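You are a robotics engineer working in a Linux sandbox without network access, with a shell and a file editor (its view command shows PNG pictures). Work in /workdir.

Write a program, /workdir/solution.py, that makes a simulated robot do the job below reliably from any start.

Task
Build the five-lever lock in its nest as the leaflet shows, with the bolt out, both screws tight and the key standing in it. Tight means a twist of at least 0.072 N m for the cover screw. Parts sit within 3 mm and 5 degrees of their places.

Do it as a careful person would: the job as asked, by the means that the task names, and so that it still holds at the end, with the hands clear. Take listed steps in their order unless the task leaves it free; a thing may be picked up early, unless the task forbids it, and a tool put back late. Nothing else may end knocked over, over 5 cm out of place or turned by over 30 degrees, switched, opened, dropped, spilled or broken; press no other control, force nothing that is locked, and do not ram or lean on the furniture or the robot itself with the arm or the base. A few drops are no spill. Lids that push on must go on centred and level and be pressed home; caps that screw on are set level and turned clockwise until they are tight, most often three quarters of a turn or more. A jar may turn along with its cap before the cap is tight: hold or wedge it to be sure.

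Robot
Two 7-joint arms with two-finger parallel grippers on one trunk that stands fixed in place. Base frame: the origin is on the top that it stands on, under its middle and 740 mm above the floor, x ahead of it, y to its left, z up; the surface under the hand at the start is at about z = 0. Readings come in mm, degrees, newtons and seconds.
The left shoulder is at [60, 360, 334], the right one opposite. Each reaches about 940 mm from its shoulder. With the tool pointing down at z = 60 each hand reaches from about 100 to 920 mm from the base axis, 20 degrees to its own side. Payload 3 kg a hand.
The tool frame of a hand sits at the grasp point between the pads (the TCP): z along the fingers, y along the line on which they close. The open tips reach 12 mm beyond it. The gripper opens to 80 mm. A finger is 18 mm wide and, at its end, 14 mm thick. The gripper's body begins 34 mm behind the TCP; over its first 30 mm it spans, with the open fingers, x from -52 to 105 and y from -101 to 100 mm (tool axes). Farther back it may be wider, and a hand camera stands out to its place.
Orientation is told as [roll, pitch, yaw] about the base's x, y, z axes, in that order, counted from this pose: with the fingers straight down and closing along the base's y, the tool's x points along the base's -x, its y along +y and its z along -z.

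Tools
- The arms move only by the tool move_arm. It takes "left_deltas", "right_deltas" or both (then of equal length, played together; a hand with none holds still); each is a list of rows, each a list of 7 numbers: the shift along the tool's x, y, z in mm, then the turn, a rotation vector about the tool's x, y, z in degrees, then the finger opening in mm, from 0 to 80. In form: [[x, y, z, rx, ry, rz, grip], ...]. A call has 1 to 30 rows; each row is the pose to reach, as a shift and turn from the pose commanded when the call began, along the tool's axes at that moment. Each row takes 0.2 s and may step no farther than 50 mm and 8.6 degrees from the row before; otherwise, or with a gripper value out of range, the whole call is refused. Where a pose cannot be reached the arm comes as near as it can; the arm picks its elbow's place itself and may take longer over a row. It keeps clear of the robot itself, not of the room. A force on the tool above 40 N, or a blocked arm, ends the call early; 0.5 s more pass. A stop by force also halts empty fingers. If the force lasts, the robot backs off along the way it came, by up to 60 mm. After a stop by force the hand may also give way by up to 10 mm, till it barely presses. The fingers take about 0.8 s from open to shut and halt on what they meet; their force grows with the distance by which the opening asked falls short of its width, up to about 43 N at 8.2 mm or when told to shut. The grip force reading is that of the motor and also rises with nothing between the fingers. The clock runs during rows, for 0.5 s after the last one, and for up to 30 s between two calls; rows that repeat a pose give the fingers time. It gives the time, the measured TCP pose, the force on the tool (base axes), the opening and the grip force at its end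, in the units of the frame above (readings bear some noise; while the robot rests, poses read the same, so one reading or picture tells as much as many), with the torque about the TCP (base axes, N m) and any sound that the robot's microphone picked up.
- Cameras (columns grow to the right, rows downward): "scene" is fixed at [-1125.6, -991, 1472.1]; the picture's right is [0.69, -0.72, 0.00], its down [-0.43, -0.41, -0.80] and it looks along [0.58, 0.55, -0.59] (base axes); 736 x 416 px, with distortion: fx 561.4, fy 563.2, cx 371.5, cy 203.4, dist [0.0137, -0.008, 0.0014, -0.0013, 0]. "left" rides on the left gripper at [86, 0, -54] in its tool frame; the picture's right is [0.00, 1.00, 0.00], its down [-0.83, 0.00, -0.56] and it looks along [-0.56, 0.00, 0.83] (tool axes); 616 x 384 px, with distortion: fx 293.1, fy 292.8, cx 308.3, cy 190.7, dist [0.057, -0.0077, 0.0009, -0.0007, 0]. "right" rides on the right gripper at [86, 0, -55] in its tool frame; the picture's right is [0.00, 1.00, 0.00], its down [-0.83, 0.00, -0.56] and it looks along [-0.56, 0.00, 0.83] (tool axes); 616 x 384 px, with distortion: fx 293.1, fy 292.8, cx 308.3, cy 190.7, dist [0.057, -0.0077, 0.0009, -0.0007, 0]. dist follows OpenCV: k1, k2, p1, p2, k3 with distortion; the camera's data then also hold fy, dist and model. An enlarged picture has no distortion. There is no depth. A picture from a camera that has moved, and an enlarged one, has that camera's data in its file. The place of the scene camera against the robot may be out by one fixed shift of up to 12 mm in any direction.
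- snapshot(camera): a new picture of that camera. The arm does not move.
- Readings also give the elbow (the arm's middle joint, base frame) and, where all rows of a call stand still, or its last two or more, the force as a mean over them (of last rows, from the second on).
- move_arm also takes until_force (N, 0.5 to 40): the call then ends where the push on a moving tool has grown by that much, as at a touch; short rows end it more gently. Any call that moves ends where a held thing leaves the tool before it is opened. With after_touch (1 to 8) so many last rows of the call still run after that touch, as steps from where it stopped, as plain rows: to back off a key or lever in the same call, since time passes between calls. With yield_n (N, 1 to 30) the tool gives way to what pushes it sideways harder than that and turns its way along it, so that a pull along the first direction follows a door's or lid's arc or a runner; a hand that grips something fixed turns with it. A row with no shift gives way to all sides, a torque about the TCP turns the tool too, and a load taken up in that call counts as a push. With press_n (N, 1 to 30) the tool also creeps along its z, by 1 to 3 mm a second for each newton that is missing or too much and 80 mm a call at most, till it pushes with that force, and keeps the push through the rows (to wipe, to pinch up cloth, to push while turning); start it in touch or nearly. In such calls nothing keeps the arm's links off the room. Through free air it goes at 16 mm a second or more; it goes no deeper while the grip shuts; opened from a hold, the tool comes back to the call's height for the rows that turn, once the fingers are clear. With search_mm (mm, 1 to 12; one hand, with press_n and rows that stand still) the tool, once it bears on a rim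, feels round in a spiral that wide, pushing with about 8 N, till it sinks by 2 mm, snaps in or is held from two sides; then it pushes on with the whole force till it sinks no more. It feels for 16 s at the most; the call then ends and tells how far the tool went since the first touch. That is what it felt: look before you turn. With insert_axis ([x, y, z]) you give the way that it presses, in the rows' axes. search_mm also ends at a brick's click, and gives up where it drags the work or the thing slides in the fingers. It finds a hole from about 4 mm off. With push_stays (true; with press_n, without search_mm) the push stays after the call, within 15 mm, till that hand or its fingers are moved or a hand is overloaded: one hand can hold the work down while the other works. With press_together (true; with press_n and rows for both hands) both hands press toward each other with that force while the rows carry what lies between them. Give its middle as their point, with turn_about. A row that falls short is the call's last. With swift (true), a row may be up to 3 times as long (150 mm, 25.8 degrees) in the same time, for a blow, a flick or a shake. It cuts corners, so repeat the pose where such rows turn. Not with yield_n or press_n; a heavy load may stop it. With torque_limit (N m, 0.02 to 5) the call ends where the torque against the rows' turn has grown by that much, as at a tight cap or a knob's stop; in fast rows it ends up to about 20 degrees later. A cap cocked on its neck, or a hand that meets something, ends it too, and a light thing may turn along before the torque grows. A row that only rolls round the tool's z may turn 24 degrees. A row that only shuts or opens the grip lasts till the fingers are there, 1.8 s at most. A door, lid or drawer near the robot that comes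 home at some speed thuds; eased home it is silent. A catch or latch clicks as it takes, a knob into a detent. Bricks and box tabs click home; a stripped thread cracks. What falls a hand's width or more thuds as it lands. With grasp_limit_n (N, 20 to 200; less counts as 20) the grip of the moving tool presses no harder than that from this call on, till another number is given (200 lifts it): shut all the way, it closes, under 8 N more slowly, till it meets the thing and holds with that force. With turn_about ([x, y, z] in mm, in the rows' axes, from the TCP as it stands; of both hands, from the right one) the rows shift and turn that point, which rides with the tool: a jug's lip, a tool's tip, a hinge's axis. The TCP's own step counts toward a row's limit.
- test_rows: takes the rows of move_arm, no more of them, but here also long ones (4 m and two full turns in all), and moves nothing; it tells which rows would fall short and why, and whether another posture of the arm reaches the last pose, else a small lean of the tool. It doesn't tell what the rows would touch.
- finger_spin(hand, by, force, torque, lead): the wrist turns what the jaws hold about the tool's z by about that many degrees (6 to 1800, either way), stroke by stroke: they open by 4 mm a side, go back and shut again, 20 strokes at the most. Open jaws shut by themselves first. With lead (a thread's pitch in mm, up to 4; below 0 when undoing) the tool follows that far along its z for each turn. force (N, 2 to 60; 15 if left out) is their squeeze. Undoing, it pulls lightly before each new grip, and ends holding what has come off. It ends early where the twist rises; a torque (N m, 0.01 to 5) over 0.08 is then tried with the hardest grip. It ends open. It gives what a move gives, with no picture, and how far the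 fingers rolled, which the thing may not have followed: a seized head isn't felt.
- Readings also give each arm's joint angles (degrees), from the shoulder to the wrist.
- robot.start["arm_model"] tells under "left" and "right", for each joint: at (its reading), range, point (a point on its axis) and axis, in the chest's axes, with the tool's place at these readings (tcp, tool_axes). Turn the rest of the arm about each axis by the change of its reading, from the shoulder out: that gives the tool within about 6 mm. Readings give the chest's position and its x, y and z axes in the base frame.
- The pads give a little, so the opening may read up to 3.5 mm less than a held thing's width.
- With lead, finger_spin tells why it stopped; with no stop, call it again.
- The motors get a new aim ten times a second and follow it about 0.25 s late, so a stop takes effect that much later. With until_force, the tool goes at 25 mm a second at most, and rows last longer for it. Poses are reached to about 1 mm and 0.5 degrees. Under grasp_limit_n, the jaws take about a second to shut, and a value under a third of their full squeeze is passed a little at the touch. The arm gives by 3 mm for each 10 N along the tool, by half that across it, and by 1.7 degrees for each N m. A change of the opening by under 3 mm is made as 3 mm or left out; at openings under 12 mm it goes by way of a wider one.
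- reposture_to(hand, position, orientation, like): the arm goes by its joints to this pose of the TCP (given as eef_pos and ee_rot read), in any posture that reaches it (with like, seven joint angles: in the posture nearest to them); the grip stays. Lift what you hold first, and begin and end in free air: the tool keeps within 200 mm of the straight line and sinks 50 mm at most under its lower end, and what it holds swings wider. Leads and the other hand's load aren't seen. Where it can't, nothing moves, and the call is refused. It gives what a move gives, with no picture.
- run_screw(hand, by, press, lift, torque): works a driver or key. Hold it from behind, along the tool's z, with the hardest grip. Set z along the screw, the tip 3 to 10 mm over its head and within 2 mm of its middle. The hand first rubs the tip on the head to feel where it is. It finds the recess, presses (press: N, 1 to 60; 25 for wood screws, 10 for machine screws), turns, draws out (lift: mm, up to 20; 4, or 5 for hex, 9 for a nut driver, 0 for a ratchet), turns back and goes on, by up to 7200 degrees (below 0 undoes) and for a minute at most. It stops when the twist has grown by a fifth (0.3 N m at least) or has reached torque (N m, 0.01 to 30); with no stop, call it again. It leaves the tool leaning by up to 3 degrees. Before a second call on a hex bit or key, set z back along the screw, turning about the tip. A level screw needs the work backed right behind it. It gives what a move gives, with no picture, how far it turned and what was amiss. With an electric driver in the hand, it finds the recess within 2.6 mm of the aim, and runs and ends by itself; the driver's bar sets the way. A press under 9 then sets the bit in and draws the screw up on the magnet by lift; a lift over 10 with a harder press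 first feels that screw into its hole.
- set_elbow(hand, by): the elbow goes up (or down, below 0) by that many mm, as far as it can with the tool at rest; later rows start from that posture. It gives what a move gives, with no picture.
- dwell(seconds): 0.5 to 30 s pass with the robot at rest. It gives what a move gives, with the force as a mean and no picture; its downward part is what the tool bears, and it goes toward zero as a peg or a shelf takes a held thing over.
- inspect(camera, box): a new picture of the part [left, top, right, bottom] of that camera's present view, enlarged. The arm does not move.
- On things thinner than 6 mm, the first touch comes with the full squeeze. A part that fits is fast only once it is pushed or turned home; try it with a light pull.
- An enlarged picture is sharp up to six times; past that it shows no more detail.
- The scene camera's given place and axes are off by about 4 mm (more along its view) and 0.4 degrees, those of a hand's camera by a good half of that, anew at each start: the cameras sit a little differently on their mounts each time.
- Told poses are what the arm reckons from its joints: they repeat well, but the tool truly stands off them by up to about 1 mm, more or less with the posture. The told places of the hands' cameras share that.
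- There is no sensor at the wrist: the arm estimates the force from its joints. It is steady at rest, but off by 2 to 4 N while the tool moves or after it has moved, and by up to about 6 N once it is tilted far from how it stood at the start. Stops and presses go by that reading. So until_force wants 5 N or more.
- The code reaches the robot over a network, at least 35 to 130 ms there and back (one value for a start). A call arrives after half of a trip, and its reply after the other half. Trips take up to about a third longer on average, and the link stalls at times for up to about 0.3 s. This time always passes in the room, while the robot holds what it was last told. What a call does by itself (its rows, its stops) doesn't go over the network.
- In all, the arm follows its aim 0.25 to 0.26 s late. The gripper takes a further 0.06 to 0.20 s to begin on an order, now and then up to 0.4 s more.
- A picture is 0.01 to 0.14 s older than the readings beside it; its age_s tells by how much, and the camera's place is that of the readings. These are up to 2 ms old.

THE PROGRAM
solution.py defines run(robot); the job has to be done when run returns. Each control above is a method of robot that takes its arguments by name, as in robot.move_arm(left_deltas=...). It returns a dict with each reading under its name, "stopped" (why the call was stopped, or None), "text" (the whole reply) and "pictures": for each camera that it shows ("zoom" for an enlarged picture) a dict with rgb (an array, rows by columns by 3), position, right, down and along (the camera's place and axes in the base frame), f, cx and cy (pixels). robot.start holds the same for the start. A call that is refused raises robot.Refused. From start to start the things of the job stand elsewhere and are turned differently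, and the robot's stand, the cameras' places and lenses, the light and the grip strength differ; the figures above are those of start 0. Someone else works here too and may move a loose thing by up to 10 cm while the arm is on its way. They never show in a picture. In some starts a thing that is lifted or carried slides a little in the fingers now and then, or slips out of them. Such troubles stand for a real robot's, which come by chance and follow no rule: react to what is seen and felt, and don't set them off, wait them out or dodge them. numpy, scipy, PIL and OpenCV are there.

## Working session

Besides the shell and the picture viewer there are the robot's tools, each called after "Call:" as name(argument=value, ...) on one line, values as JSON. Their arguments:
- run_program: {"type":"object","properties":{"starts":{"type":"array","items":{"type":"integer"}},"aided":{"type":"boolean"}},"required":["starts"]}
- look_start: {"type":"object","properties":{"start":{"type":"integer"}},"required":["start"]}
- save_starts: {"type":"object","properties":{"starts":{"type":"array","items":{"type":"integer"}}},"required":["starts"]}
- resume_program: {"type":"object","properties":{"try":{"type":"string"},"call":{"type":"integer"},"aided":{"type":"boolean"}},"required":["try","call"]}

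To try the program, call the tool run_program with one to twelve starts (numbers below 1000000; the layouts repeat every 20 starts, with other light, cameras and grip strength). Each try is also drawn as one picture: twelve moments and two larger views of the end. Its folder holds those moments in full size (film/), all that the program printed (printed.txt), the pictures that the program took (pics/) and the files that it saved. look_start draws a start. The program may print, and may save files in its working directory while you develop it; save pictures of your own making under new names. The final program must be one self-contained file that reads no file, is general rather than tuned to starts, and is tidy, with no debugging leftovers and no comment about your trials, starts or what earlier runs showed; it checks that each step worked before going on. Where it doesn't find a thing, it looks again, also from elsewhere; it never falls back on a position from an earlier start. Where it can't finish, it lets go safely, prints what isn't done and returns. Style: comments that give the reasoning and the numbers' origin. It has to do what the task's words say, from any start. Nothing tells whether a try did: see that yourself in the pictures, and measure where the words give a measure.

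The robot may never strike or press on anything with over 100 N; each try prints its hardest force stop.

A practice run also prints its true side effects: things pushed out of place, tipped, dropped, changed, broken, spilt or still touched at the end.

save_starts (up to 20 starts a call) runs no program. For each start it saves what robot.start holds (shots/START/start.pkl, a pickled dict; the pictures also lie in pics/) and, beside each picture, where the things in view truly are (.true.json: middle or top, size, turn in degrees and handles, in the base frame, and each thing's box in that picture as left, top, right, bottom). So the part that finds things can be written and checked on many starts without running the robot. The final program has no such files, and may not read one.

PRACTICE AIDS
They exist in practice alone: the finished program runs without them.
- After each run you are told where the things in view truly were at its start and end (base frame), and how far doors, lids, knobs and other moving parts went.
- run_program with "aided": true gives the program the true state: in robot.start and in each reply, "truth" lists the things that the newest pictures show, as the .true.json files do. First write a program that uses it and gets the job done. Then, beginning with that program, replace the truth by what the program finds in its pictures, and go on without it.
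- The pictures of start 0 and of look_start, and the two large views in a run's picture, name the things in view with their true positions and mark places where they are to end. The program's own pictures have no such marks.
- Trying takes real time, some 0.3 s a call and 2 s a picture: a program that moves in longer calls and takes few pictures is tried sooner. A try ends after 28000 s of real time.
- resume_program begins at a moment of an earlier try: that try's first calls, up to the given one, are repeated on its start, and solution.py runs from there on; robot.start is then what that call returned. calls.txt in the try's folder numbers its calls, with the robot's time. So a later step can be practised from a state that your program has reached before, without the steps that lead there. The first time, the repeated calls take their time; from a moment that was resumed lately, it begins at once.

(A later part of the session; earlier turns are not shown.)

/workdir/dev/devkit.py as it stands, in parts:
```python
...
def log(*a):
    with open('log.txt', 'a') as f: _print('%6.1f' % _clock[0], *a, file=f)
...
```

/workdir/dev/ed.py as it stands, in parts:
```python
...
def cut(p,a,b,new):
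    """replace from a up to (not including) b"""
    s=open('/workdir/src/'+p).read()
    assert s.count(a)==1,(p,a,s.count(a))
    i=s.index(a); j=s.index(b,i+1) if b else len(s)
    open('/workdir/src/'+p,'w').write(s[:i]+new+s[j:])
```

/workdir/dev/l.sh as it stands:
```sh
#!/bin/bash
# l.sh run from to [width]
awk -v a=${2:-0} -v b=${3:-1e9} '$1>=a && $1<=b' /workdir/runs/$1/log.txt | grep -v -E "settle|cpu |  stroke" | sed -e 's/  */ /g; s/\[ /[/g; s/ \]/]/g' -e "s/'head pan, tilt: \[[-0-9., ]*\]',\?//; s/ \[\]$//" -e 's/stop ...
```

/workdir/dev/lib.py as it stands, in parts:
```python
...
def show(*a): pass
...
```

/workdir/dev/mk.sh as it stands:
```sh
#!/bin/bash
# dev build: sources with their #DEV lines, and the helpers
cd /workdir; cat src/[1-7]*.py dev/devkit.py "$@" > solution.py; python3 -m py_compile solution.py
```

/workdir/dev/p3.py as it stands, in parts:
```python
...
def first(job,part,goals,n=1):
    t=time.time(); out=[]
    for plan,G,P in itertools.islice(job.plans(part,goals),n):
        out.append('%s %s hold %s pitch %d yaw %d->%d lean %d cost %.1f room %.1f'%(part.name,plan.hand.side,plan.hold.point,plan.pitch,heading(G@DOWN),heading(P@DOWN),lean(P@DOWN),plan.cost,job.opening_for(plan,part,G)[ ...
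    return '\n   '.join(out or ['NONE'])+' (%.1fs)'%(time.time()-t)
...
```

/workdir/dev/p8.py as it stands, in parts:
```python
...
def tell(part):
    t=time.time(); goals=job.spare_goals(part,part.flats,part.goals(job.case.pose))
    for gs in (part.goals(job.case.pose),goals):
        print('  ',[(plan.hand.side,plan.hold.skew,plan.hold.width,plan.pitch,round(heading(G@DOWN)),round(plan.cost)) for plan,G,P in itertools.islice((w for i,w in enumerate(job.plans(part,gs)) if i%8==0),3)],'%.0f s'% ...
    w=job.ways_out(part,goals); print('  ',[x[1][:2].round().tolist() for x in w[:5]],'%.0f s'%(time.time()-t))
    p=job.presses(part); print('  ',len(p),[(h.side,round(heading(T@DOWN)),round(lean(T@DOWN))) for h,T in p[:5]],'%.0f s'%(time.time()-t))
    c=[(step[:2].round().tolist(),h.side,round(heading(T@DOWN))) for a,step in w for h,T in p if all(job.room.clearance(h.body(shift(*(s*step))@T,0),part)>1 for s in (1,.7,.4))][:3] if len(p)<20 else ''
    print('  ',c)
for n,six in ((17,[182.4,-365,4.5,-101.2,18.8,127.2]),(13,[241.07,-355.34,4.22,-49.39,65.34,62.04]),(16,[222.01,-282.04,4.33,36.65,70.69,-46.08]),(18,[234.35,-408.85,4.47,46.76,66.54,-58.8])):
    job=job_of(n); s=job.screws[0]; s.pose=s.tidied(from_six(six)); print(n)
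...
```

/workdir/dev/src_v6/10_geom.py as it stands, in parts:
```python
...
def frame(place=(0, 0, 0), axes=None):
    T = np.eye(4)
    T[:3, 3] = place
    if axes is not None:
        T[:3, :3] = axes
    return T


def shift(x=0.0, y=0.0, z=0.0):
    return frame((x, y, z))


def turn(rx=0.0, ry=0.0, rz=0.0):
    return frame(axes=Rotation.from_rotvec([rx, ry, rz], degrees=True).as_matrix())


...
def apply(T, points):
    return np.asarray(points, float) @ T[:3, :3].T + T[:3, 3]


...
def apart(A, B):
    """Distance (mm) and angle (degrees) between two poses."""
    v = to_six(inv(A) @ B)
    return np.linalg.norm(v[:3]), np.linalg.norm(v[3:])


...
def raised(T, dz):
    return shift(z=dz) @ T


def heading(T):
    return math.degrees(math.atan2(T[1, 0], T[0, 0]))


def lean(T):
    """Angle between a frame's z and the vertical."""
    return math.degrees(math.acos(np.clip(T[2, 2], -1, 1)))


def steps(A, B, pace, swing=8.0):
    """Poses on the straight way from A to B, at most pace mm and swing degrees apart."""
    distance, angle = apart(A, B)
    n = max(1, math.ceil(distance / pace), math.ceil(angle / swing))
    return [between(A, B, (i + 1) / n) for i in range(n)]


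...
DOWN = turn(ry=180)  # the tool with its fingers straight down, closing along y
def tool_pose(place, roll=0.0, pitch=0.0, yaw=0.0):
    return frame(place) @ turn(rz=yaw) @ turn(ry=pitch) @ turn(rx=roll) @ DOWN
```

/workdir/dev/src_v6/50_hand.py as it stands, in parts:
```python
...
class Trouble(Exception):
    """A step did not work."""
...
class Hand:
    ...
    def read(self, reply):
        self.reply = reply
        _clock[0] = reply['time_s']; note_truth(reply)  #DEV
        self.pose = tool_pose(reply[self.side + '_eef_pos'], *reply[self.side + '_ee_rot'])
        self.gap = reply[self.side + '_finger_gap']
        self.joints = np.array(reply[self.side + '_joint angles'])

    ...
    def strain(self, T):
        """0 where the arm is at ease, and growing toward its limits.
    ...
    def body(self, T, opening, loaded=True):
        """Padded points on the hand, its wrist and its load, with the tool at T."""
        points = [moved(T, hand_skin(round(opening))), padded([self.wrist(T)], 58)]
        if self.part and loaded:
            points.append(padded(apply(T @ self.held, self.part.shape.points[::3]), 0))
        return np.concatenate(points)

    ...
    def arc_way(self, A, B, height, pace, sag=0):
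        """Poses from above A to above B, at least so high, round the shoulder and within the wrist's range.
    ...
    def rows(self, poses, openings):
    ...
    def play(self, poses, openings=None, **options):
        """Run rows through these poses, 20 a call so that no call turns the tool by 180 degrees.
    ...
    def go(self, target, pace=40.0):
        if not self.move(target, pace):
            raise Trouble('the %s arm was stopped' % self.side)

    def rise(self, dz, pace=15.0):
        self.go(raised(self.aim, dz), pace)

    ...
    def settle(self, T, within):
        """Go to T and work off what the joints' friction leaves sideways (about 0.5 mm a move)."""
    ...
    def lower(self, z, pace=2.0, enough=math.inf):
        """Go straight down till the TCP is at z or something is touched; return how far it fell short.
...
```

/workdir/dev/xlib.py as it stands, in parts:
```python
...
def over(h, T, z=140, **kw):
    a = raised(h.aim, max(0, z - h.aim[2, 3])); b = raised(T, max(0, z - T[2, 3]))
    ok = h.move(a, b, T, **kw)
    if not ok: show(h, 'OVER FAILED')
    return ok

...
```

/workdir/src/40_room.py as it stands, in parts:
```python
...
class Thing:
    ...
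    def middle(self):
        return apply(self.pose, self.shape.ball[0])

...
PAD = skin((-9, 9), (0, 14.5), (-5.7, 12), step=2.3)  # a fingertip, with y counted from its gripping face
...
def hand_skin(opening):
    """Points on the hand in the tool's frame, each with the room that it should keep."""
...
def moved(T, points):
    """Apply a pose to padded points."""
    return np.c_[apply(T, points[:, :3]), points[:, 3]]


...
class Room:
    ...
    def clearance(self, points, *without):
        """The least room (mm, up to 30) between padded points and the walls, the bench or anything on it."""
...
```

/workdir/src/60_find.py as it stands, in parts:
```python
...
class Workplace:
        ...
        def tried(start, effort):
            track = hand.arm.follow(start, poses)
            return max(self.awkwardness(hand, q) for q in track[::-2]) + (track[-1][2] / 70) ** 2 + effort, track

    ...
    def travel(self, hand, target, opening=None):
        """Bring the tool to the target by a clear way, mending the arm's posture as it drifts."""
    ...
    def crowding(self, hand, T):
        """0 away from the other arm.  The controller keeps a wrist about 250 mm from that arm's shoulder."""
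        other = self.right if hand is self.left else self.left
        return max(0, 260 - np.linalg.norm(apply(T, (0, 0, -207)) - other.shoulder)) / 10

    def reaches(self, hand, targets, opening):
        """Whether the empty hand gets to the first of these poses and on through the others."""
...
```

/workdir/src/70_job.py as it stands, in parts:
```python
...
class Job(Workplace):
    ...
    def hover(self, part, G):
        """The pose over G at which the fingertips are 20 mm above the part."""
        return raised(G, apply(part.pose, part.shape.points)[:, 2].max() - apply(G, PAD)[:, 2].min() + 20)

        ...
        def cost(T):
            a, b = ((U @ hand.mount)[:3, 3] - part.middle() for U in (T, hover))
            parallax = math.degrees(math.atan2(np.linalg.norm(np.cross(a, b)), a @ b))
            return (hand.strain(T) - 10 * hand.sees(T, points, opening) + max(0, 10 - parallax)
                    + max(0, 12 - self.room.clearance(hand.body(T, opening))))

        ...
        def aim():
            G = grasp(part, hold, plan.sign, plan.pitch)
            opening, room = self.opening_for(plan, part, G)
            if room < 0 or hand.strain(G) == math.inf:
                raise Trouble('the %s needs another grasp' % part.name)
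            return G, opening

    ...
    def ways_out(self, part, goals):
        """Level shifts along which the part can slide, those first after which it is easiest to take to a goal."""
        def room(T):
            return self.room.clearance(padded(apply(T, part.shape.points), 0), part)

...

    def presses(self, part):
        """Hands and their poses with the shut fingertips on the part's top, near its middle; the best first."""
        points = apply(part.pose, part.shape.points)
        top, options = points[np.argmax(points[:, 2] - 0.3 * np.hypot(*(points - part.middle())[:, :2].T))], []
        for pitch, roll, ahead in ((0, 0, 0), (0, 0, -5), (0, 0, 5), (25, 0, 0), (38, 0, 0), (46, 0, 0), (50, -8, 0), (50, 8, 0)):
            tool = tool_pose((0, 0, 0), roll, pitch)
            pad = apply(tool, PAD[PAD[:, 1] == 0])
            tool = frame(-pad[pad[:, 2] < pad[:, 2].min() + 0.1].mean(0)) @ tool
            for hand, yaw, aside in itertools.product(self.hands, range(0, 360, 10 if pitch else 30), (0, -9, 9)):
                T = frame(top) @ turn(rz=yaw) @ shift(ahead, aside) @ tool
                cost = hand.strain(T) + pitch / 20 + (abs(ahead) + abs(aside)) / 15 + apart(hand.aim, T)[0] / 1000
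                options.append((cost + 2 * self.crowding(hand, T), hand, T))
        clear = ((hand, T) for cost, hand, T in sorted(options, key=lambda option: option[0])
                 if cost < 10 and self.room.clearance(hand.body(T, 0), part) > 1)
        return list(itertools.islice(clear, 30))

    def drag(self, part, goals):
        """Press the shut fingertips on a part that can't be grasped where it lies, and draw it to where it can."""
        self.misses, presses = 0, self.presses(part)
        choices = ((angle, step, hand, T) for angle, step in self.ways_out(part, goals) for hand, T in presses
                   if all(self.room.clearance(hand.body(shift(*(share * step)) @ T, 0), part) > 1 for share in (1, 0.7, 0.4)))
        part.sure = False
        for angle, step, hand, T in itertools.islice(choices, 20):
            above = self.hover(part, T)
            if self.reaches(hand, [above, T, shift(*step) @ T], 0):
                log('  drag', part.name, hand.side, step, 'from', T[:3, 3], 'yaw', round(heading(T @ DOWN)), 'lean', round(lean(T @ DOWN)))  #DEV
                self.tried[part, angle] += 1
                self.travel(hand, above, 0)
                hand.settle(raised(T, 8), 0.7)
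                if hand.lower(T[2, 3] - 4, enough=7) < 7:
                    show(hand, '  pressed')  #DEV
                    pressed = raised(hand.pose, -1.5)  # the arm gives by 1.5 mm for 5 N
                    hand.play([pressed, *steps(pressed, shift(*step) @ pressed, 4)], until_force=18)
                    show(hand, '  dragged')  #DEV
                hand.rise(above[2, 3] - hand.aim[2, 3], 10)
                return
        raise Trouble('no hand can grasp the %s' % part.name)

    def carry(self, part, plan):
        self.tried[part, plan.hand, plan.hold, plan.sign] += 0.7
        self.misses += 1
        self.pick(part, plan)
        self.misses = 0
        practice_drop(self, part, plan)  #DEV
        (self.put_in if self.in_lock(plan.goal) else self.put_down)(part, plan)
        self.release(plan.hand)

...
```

```bash
cd /workdir; cat > dev/s.sh <<'E'
#!/bin/bash
# s.sh run from to [pattern] : very compact log
/workdir/dev/l.sh $1 ${2:-0} ${3:-1e9} 230 | grep -E "${4:-stereo|>>|plan|drag |grip|look_round|DROP|test|uneasy|placed|seat}" | sed 's/ lever//; s/_lever//; s/hold //; s/ q \[.*//; s/ cost.*room/ room/; s/ miss.*gap/ gap/; s/ off \[.*gap/ gap/; s/ row [0-9, ]*(/ (/' | cut -c1-${5:-135}
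E
chmod +x dev/s.sh; dev/s.sh 054_start27 | head -50; echo; dev/s.sh 054_start37 60 420 | head -40
```

```text
 11.2 plan curtain left (0, 0, 12.5) pitch 20 yaw 35 -> 0 lean 20 room 7.7 5.2 
 45.9 009_curtain_stereo q 0.97 [430.48 47.51 0.15 0.06 -0.11 -55.43] flat
 51.8 grip short 0.6 gap 14.0 20.9
 57.6 PRACTICE DROP curtain [-109.05 67.16 21.96 0.1 -0.02 2.97]
 59.2 >> practice drop of the curtain
 67.3 012_curtain_stereo q 0.98 [370.14 256.18 -0.03 0.07 -0.1 -87.34] flat
 67.3 look_round 1.97
 67.3 plan curtain left (0, 0, 12.5) pitch 20 yaw 3 -> 0 lean 20 room 3.1 5.2 
 71.7 014_curtain_stereo q 0.95 [370.04 256.41 0.21 -0.05 -0.17 -87.36] flat
 77.9 grip short 0.2 gap 14.0 21.1
 90.0 seat off [0.07 -0.18 -0.16]
 93.0 placed curtain off [0.02 -0.03 -0.09 0.27 -0.16 -0.4]
 93.0 >> done: put in the curtain
 93.0 plan cover left (1, -23, 9) pitch 20 yaw -3 -> 0 lean 20 room 5.1 6.5 
 100.9 020_cover_stereo q 0.92 [166.7 -100.97 -0.06 -0.06 0.05 -93.28] flat
 107.1 grip short -0.2 gap 16.9 20.8
 122.8 seat off [-0.29 0.15 -0.3]
 125.7 placed cover off [-0.23 -0.22 -0.2 0.85 -0.12 0.04]
 125.7 >> done: put in the cover
 125.7 plan key right (0, 0, 63.1) pitch 40 yaw 90 -> 90 lean 40 room 30.0 25.3 
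 147.3 026_key_stereo q 0.96 [265.62 -222.89 3.03 0.06 0.05 -90.] flat
 154.4 grip short 0.6 gap 24.8 20.9
 161.9 PRACTICE DROP key [36.88 39.23 45.35 0.12 0.04 0.05]
 163.4 >> practice drop of the key
 183.8 033_key_stereo q 0.85 [347.55 63.49 4.07 97.05 46.01 -96.7] flat
 183.8 look_round 1.70
 183.8 plan key right (0, 0, 63.1) pitch 40 yaw -157 -> -119 lean 56 room 2.2 8.4 
 183.8 test right  (row 21: meets the other arm; short by 6.0 mm;AP)
 183.8 plan key right (0, 0, 63.1) pitch 46 yaw -157 -> -115 lean 51 room 2.2 8.7 
 183.8 test right  (row 21: meets the other arm; short by 11.0 mm;AP)
 183.8 plan key right (0, 0, 63.1) pitch 40 yaw -129 -> -90 lean 50 room 2.2 18.7 
 201.6 035_key_stereo q 0.89 [348.02 64.3 2.88 96.73 45.96 -96.9] flat
 207.3 grip short 0.5 gap 24.8 21.1
 215.2 PRACTICE DROP key [84.6 -80.43 15.54 15.24 42.86 -15.38]
 216.6 >> practice drop of the key
 234.5 038_key_stereo q 0.91 [210.3 64.5 3.01 79.57 -61.76 79.57] flat
 234.5 look_round 1.82
 234.5 plan key left (0, 0, 63.1) pitch -30 yaw 104 -> -90 lean 60 room 1.8 19.1 
 264.4 040_key_stereo q 0.93 [209.48 64.85 2.93 80.65 -59.04 77.04] TILTED (flat 0.78)
 270.2 grip short 0.3 gap 24.5 21.3
 294.1 seat off [0.09 0.28 -0.45]
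 297.6 placed key off [0.31 0.1 -0.07 -0.3 0.05 0.04]
 297.6 >> done: put in the key
 303.2 >> the bolt is not out
 303.2 >> not done: throw out the bolt

 64.6 seat off [-0.13 0.14 0.02]
 67.4 placed cover off [-0.25 -0.01 -0.24 -0.04 -0.07 0.02]
 67.4 >> done: put in the cover
 67.4 plan screw 1 left (0, 0, 1.5) pitch 50 yaw -60 -> -30 lean 27 room 2.3 1.8 
 88.2 016_screw_1_stereo q 0.80 [194.72 -167.79 4.24 40.82 69.14 -51.29] flat
 94.2 grip short 0.2 gap 8.2 22.6
 129.9 placed screw 1 off [0.12 0.86 -0.05 -0.1 0.04 0.1]
 129.9 >> done: put in the screw 1
 129.9 plan screw 2 left (0, 0, 1.5) pitch -15 yaw 170 -> 150 lean 15 room 2.3 2.4 [306.71 -268.1 4.5 -96.17 25.77 120.91]
 129.9 uneasy left 14.4 [29. 89. 79. 79. -72. 78. -85.]
 129.9 uneasy left 14.4 [29. 89. 79. 79. -72. 78. -85.]
 129.9 plan screw 2 left (0, 0, 1.5) pitch -15 yaw -168 -> 150 lean 15 room 2.3 2.4 [306.71 -268.1 4.5 -96.17 25.77 120.91]
 129.9 uneasy left 15.0 [44. 93. 82. 55. -74. 76. -71.]
 129.9 uneasy left 15.0 [44. 93. 82. 55. -74. 76. -71.]
 129.9 plan screw 2 left (0, 0, 1.5) pitch -15 yaw 170 -> 150 lean 15 room 2.3 2.4 [306.71 -268.1 4.5 -96.17 25.77 120.91]
 129.9 uneasy left 14.4 [29. 89. 79. 79. -72. 78. -85.]
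 129.9 uneasy left 14.4 [29. 89. 79. 79. -72. 78. -85.]
 129.9 plan screw 2 left (0, 0, 1.5) pitch -15 yaw -168 -> 150 lean 15 room 2.3 2.4 [306.71 -268.1 4.5 -96.17 25.77 120.91]
 129.9 uneasy left 15.0 [44. 93. 82. 55. -74. 76. -71.]
 129.9 uneasy left 15.0 [44. 93. 82. 55. -74. 76. -71.]
 129.9 >> there is no room for the left elbow
 175.5 023_screw_2_stereo q 0.70 [181.3 -364.28 4.27 -101.7 17.99 127.82] flat
 175.5 look_round 1.49
 175.5 plan screw 2 left (0, 0, 1.5) pitch -15 yaw -178 -> 150 lean 15 room 2.3 2.4 [306.71 -268.1 4.5 -96.17 25.77 120.91]
 175.5 test left  (row 1: meets the other arm; short by 152.0 mm;AP)
 175.5 test left  (row 1: meets the other arm; short by 152.0 mm
 175.5 plan screw 2 left (0, 0, 1.5) pitch -15 yaw -178 -> 150 lean 15 room 2.3 2.4 [306.71 -268.1 4.5 -96.17 25.77 120.91]
 175.5 test left  (row 1: meets the other arm; short by 152.0 mm;AP)
 175.5 test left  (row 1: meets the other arm; short by 152.0 mm
 215.9 test right  (row 7: meets the robot's body; short by 7.0 mm;AP)
 215.9 test right  (row 8: meets the robot's body; short by 38.0 mm;AP)
 215.9 test left  (row 12: meets the robot's body; short by 29.0 mm;AP)
 215.9 test right  (row 8: meets the robot's body; short by 23.0 mm;AP)
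 215.9 test right  (row 7: meets the robot's body; short by 7.0 mm;AP)
 215.9 test right  (row 8: meets the robot's body; short by 38.0 mm;AP)
 215.9 test left  (row 12: meets the robot's body; short by 29.0 mm;AP)
 215.9 test right  (row 8: meets the robot's body; short by 23.0 mm;AP)
 215.9 test right  (row 7: meets the robot's body; short by 7.0 mm;AP)
 215.9 test right  (row 8: meets the robot's body; short by 38.0 mm;AP)
 215.9 test left  (row 12: meets the robot's body; short by 29.0 mm;AP)
```

```bash
cd /workdir; cat > dev/x4.py <<'E'
def run(robot):
    job=Job(robot); L,R=job.hands
    for h in job.hands: h.go(raised(h.aim,450-h.aim[2,3]))
    L.go(tool_pose((370,400,480)))
    job.block.pose=shift(263,-397)@turn(rz=-90); job.key.pose=shift(266.5,-424,3)@turn(rz=-90)
    job.room.things=[job.block,job.key]
    def probe(hand):
        for yaw in range(-180,180,20):
            out=[]
            for pitch in range(-30,51,10):
                T=tool_pose((183,-365,20),pitch=pitch,yaw=yaw)
                if job.room.clearance(moved(T,hand_skin(14)))<0: continue
                poses=hand.arc_way(hand.aim,T,0,150)[1:]
                try: text=robot.test_rows(**hand.rows(poses,[14]*len(poses)))['text']
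                except robot.Refused as r: text=str(r)
                out.append('%d:%s'%(pitch,'OK' if 'every row' in text else 'AP' if 'another posture' in text else '-' if 'no clear' in text else '?'))
            log(hand.side,yaw,*out)
    probe(R)
    job.travel(R,tool_pose((340,-830,430),yaw=-55),80)
    probe(L)
E
dev/mk.sh dev/x4.py
```

```text
(no output)
```

Call:
run_program(starts=[17])

```text
start 17: the program ran to its end; ended at 20 s after 216 calls; force stops 0; side effects: none; picture: runs/055_start17/film.png
truly, at the start (base frame, mm): deadbolt middle [98.0, -94.0, 9.0], turned 158.0 degrees; red-dot lever middle [310.0, 148.0, 13.0], turned 2.0 degrees; green-dot lever middle [310.0, 318.0, 13.0], turned -3.0 degrees; white-dot lever middle [310.0, 91.0, 13.0], turned 1.0 degrees; blue-dot lever middle [310.0, 263.0, 13.0], turned -1.0 degrees; black-dot lever middle [310.0, 204.0, 13.0], turned 3.0 degrees; keyhole curtain middle [404.0, -70.0, 9.0], turned -91.0 degrees; lock cover middle [339.0, -337.0, 7.0], turned -78.0 degrees; lever key middle [266.0, -423.0, 41.0], turned -90.0 degrees; leaflet middle [594.0, 120.0, 133.0], turned -98.0 degrees; stock carton middle [650.0, -490.0, 45.0], turned -95.0 degrees; yellow screwdriver middle [461.0, -238.0, 15.0], turned -97.0 degrees
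truly, at the end (base frame, mm): deadbolt middle [98.0, -94.0, 9.0], turned 158.0 degrees; red-dot lever middle [310.0, 148.0, 13.0], turned 2.0 degrees; green-dot lever middle [310.0, 318.0, 13.0], turned -3.0 degrees; white-dot lever middle [310.0, 91.0, 13.0], turned 1.0 degrees; blue-dot lever middle [310.0, 263.0, 13.0], turned -1.0 degrees; black-dot lever middle [310.0, 204.0, 13.0], turned 3.0 degrees; keyhole curtain middle [404.0, -70.0, 9.0], turned -91.0 degrees; lock cover middle [339.0, -337.0, 7.0], turned -78.0 degrees; lever key middle [266.0, -423.0, 41.0], turned -90.0 degrees; brass padlock middle [303.0, -768.0, 9.0], turned -82.0 degrees; key packet middle [413.0, -775.0, 9.0], turned -96.0 degrees; white box inner wall middle [353.0, -916.0, 2.0], turned to -0.0 degrees (shut 90.0, open 0.0); white box wall top middle [353.0, -945.0, 2.0], turned to -0.0 degrees (shut 90.0, open 0.0)
truly, parts that move: white box inner wall turns from 90 (shut) to 0 (open) degrees: -0 at the start, -0 to -0 on the way, -0 at the end; white box wall top turns from 90 (shut) to 0 (open) degrees: -0 at the start, -0 to -0 on the way, -0 at the end
```

```bash
cd /workdir; cat runs/055_start17/log.txt | cut -c8-; dev/l.sh 054_start37 125 176 200 | grep -v "uneasy\|plan" | head
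```

```text
right -180 -20:- -10:- 0:- 10:- 20:- 30:- 40:- 50:-
right -160 -20:- -10:- 0:- 10:- 20:- 30:- 40:- 50:-
right -140 20:- 30:- 40:- 50:-
right -120 -30:-
right -100 -30:- -20:- -10:- 0:- 10:-
right -80 -30:- -20:- -10:- 0:- 10:- 20:- 30:-
right -60 -30:- -20:- -10:- 0:- 10:- 20:- 30:-
right -40 -30:- -20:- -10:- 0:- 10:- 20:- 30:-
right -20 -30:- -20:- -10:- 0:- 10:- 20:- 30:-
right 0 -30:- -20:- -10:- 0:- 10:- 20:- 30:-
right 20 -30:- -20:- -10:- 0:- 10:- 20:-
right 40 -30:- -20:-
right 60 30:- 40:-
right 80 -10:- 0:- 10:- 20:- 30:- 40:- 50:-
right 100 -30:- -20:- -10:- 0:- 10:- 20:- 30:- 40:- 50:-
right 120 -20:- -10:- 0:- 10:- 20:- 30:- 40:- 50:-
right 140 10:- 20:- 30:- 40:- 50:-
right 160 10:- 20:- 30:- 40:- 50:-
left -180 -20:- -10:- 0:- 10:- 20:- 30:- 40:- 50:-
left -160 -20:- -10:- 0:- 10:- 20:- 30:- 40:- 50:-
left -140 20:- 30:- 40:- 50:-
left -120 -30:-
left -100 -30:- -20:- -10:- 0:- 10:-
left -80 -30:- -20:- -10:- 0:- 10:- 20:- 30:-
left -60 -30:- -20:- -10:- 0:- 10:- 20:- 30:-
left -40 -30:- -20:- -10:- 0:- 10:- 20:- 30:-
left -20 -30:- -20:- -10:- 0:- 10:- 20:- 30:-
left 0 -30:- -20:- -10:- 0:- 10:- 20:- 30:-
left 20 -30:- -20:- -10:- 0:- 10:- 20:-
left 40 -30:- -20:-
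left 60 30:- 40:-
left 80 -10:- 0:- 10:- 20:- 30:- 40:- 50:-
left 100 -30:- -20:- -10:- 0:- 10:- 20:- 30:- 40:- 50:-
left 120 -20:- -10:- 0:- 10:- 20:- 30:- 40:- 50:-
left 140 10:- 20:- 30:- 40:- 50:-
left 160 10:- 20:- 30:- 40:- 50:-
 125.5 ! left [322.4 -93.4 48.1] miss [-0.48 -0.13 2.16] F [0.7, -1.3, 1.8] gap 8.2 22.4 q [-17 76 72 138 -128 70 102] [ "TOUCH row 6
 127.1 ! left [322.3 -93.4 48.1] miss [-0.1 0. 2.68] F [0.6, -1.2, 1.7] gap 8.2 22.2 q [-17 76 72 138 -128 70 102] [ "TOUCH row 4
 127.1 peck (-1.5, 0) off [-1.88 0.62 1.68]
 129.9 020_screw_1 q 0.94 [333.92 -99.21 37.34 0.06 0.3 -89.85] 
 129.9 placed screw 1 off [0.12 0.86 -0.05 -0.1 0.04 0.1]
 129.9 >> done: put in the screw 1
 129.9 ===== put in screw 2 t 129.9
 129.9 awkward left 47.8 [-19. 73. 77. 140. -123. 71. 100.]
 129.9 >> there is no room for the left elbow
 161.3 limber left 2.4 [-22. 71. 83. 141. -117. 73. 98.] [8. 21. 49. 137. -98. 26. 112.] 
```

```bash
cd /workdir; python3 - <<'E'
exec(open('dev/ed.py').read())
cut('70_job.py',"    def presses(self, part):","    def carry(self",'''    def presses(self, part):
        """Hands, their poses and openings with a fingertip on the part's top, near its middle; the best first.

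        With the jaws wide open, one fingertip reaches into places that the hand as a whole can't get over.
        """
        points = apply(part.pose, part.shape.points)
        top, options = points[np.argmax(points[:, 2] - 0.3 * np.hypot(*(points - part.middle())[:, :2].T))], []
        for pitch, ahead in ((0, 0), (0, -5), (0, 5), (25, 0), (38, 0), (46, 0)):
            tool = tool_pose((0, 0, 0), pitch=pitch)
            pad = apply(tool, PAD[PAD[:, 1] == 0])
            tool = frame(-pad[pad[:, 2] < pad[:, 2].min() + 0.1].mean(0)) @ tool
            for hand, yaw, aside in itertools.product(self.hands, range(0, 360, 15 if pitch else 30), (0, -7, 7, -46, 46)):
                T = frame(top) @ turn(rz=yaw) @ shift(ahead, aside) @ tool
                cost = hand.strain(T) + self.crowding(hand, T) + pitch / 20 + abs(ahead) / 15 + bool(aside) / 2
                options.append((cost + apart(hand.aim, T)[0] / 1000, hand, T, 80 if abs(aside) > 7 else 0))
        clear = ((hand, T, opening) for cost, hand, T, opening in sorted(options, key=lambda option: option[0])
                 if cost < 10 and self.room.clearance(hand.body(T, opening), part) > 1)
        return list(itertools.islice(clear, 30))

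    def drag(self, part, goals):
        """Press a fingertip on a part that can't be grasped where it lies, and draw it to where it can."""
        self.misses, presses, part.sure = 0, self.presses(part), False
        for (angle, step), press in itertools.product(self.ways_out(part, goals), presses):
            hand, T, opening = press
            if not any(press is left for left in presses) or any(
                    self.room.clearance(hand.body(shift(*(share * step)) @ T, opening), part) < 1 for share in (1, 0.7, 0.4)):
                continue
            above = self.hover(part, T)
            if not self.reaches(hand, [above, T, shift(*step) @ T], opening):
                presses = [left for left in presses if left is not press]
                continue
            log('  drag', part.name, hand.side, step, 'from', T[:3, 3], 'yaw', round(heading(T @ DOWN)), 'lean', round(lean(T @ DOWN)), opening)  #DEV
            self.tried[part, angle] += 1
            self.travel(hand, above, opening)
            hand.settle(raised(T, 8), 0.7)
            if hand.lower(T[2, 3] - 4, enough=7) < 7:
                show(hand, '  pressed')  #DEV
                pressed = raised(hand.pose, -1.5)  # the arm gives by 1.5 mm for 5 N
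                hand.play([pressed, *steps(pressed, shift(*step) @ pressed, 4)], until_force=18)
                show(hand, '  dragged')  #DEV
            hand.rise(above[2, 3] - hand.aim[2, 3], 10)
            return
        raise Trouble('no hand can grasp the %s' % part.name)

''')
cut('70_job.py',"    def drag(self, part, goals):","    def carry(self",'''    def drags(self, part, goals):
        """The ways (hand, pose, opening, angle, step) to drag a part that the controller agrees with, the best first."""
        presses = dict(enumerate(self.presses(part)))
        for angle, step in self.ways_out(part, goals):
            for i, (hand, T, opening) in list(presses.items()):
                if all(self.room.clearance(hand.body(shift(*(share * step)) @ T, opening), part) > 1 for share in (1, 0.7, 0.4)):
                    if self.reaches(hand, [self.hover(part, T), T, shift(*step) @ T], opening):
                        yield hand, T, opening, angle, step
                    del presses[i]

    def drag(self, part, goals):
        """Press a fingertip on a part that can't be grasped where it lies, and draw it to where it can."""
        self.misses, part.sure = 0, False
        choice = next(self.drags(part, goals), None)
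        if choice is None:
            raise Trouble('no hand can grasp the %s' % part.name)
        hand, T, opening, angle, step = choice
        log('  drag', part.name, hand.side, step, 'from', T[:3, 3], 'yaw', round(heading(T @ DOWN)), 'lean', round(lean(T @ DOWN)), opening)  #DEV
        self.tried[part, angle] += 1
        above = self.hover(part, T)
        self.travel(hand, above, opening)
        hand.settle(raised(T, 8), 0.7)
        if hand.lower(T[2, 3] - 4, enough=7) < 7:
            show(hand, '  pressed')  #DEV
            pressed = raised(hand.pose, -1.5)  # the arm gives by 1.5 mm for 5 N
            hand.play([pressed, *steps(pressed, shift(*step) @ pressed, 4)], until_force=18)
            show(hand, '  dragged')  #DEV
        hand.rise(above[2, 3] - hand.aim[2, 3], 10)

''')
s=open('dev/p8.py').read()
s=s.replace("[(h.side,round(heading(T@DOWN)),round(lean(T@DOWN))) for h,T in p[:5]]","[(h.side,round(heading(T@DOWN)),round(lean(T@DOWN)),o) for h,T,o in p[:6]]").replace("for h,T in p if all(job.room.clearance(h.body(shift(*(s*step))@T,0)","for h,T,o in p if all(job.room.clearance(h.body(shift(*(s*step))@T,o)").replace(",(18,[234.35,-408.85,4.47,46.76,66.54,-58.8])","")
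open('dev/p8.py','w').write(s)
E
export OPENBLAS_NUM_THREADS=1; python3 dev/p8.py; dev/l.sh 054_start37 67 126 200 | grep -v "peck\|TOUCH" | cut -c1-170
```

```text
17
   [] 9 s
   [('left', 22, 9.2, -15, -179, 20), ('left', 22, 9.2, -15, -179, 26)] 10 s
   [[47.0, 27.0], [27.0, 47.0], [31.0, 18.0], [18.0, 31.0], [0.0, 54.0]] 27 s
   9 [('left', 15, 46, 80), ('right', 15, 46, 80), ('left', -30, 25, 80), ('right', 30, 46, 80), ('left', 30, 46, 80), ('left', -45, 25, 80)] 28 s
   [([47.0, 27.0], 'left', 15), ([47.0, 27.0], 'right', 15), ([47.0, 27.0], 'left', -30)]
13
   [] 9 s
   [('left', 0, 9.2, 15, 74, 15), ('right', 0, 16.9, 50, -16, 17), ('right', -22, 9.2, 28, 52, 18)] 10 s
   [[47.0, -27.0], [54.0, 0.0], [27.0, -47.0], [-0.0, -54.0], [31.0, -18.0]] 27 s
   30 [('left', 120, 0, 80), ('right', -30, 46, 0), ('right', -45, 46, 0), ('left', 120, 0, 80), ('right', 15, 38, 80), ('right', 0, 38, 80)] 28 s
   
16
   [] 6 s
   [] 7 s
   [[-27.0, 47.0], [0.0, 54.0], [-18.0, 31.0], [0.0, 36.0], [-10.0, 18.0]] 25 s
   30 [('left', -60, 0, 80), ('left', -45, 25, 80), ('left', 120, 25, 80), ('left', -60, 0, 80), ('left', -60, 0, 80), ('left', 120, 38, 0)] 26 s
   
 67.4 014_cover q 0.96 [302.78 -51.75 30.14 0.08 0.18 -89.97] 
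 67.4 placed cover off [-0.25 -0.01 -0.24 -0.04 -0.07 0.02]
 67.4 >> done: put in the cover
 67.4 ===== put in screw 1 t 67.4
 67.4 plan screw 1 left hold (0, 0, 1.5) pitch 50 yaw -60 -> -30 lean 27 cost 2.9 room 2.3 1.8 
 86.6 limber left 1.0 [53. 60. 24. 72. -10. 101. 17.] [53. 60. 24. 72. -10. 101. 17.] REFUSED
 86.6 015_screw_1 q 0.79 [194.65 -167.67 4.21 40.91 69.04 -50.94] 
 88.2 016_screw_1_stereo q 0.80 [194.72 -167.79 4.24 40.82 69.14 -51.29] flat
 94.2 grip short 0.2 off [-0.24 -0.15 -0.56] left [197.1 -172.4 15.7] miss [0.15 -0.58 0.07] F [-1.0, 0.3, 0.3] gap 8.2 22.6 q [55 63 25 75 -10 95 19]
 103.8 limber left 1.3 [94. 30. -35. 133. -60. -1. 96.] [59. 26. 1. 129. -85. 13. 111.] 
 105.6 018_case q 0.83 [301.99 -52.01 0.18 0.1 0.19 -89.95] change [0.13 -0.79 -0.2 -0.03 -0.04 0.04]
 105.6 019_screw_1_held q 0.70 [334.09 -99.04 51.37 1.9 5.42 -29.91] change [-0.76 0.04 0.01 -0.05 5.51 0.35]
```

```bash
cd /workdir; ls; ls src dev; wc -l src/*; cat dev/mk.sh; cat dev/d3.py; ls tries 2>/dev/null | tail -5
```

```text
__pycache__
dev
pics
runs
shots
solution.py
src
start0
dev:
at.py
ba.py
ba2.py
ba3.py
ba_case.py
base.py
c1.py
c2.py
c3.py
case_g.pkl
d1.py
d2.py
d3.py
devkit.py
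ds.py
e1.py
e10.py
e11.py
e12.py
e13.py
e14.py
e2.py
e3.py
e4.py
e5.py
e6.py
e7.py
e8.py
e9.py
ed.py
f1.py
f2.py
f3.py
fake.py
fitp.py
h1.py
hand_over.py
heads.py
l.sh
lib.py
mk.sh
mont.py
p1.py
p10.py
p2.py
p3.py
p4.py
p5.py
p6.py
p7.py
p8.py
p9.py
rect.py
s.sh
src_v0
src_v1
src_v2
src_v3
src_v4
src_v5
src_v6
state
t1.py
t2.py
t3.py
t4.py
t5.py
t6.py
t7.py
t8.py
t9.py
vis.py
w1.py
w2.py
x1.py
x1a.py
x2.py
x3.py
x4.py
xlib.py

src:
10_geom.py
20_shapes.py
30_vision.py
40_room.py
50_hand.py
60_find.py
70_job.py
    89 src/10_geom.py
   339 src/20_shapes.py
   288 src/30_vision.py
   296 src/40_room.py
   286 src/50_hand.py
   433 src/60_find.py
   578 src/70_job.py
  2309 total
#!/bin/bash
# dev build: sources with their #DEV lines, and the helpers
cd /workdir; cat src/[1-7]*.py dev/devkit.py "$@" > solution.py; python3 -m py_compile solution.py
TRIES=7; TIGHTEN=False; AREA=(95,115)
_survey=Workplace.survey
def _s(self):
    global ONLY, DROPS
    _survey(self)
    if self.case.pose[1,3]<-40: ONLY=['cover','screw']
    else: ONLY=['curtain','cover','key']; DROPS={'curtain':1,'key':2}
Workplace.survey=_s
go_on_after_failures()
```

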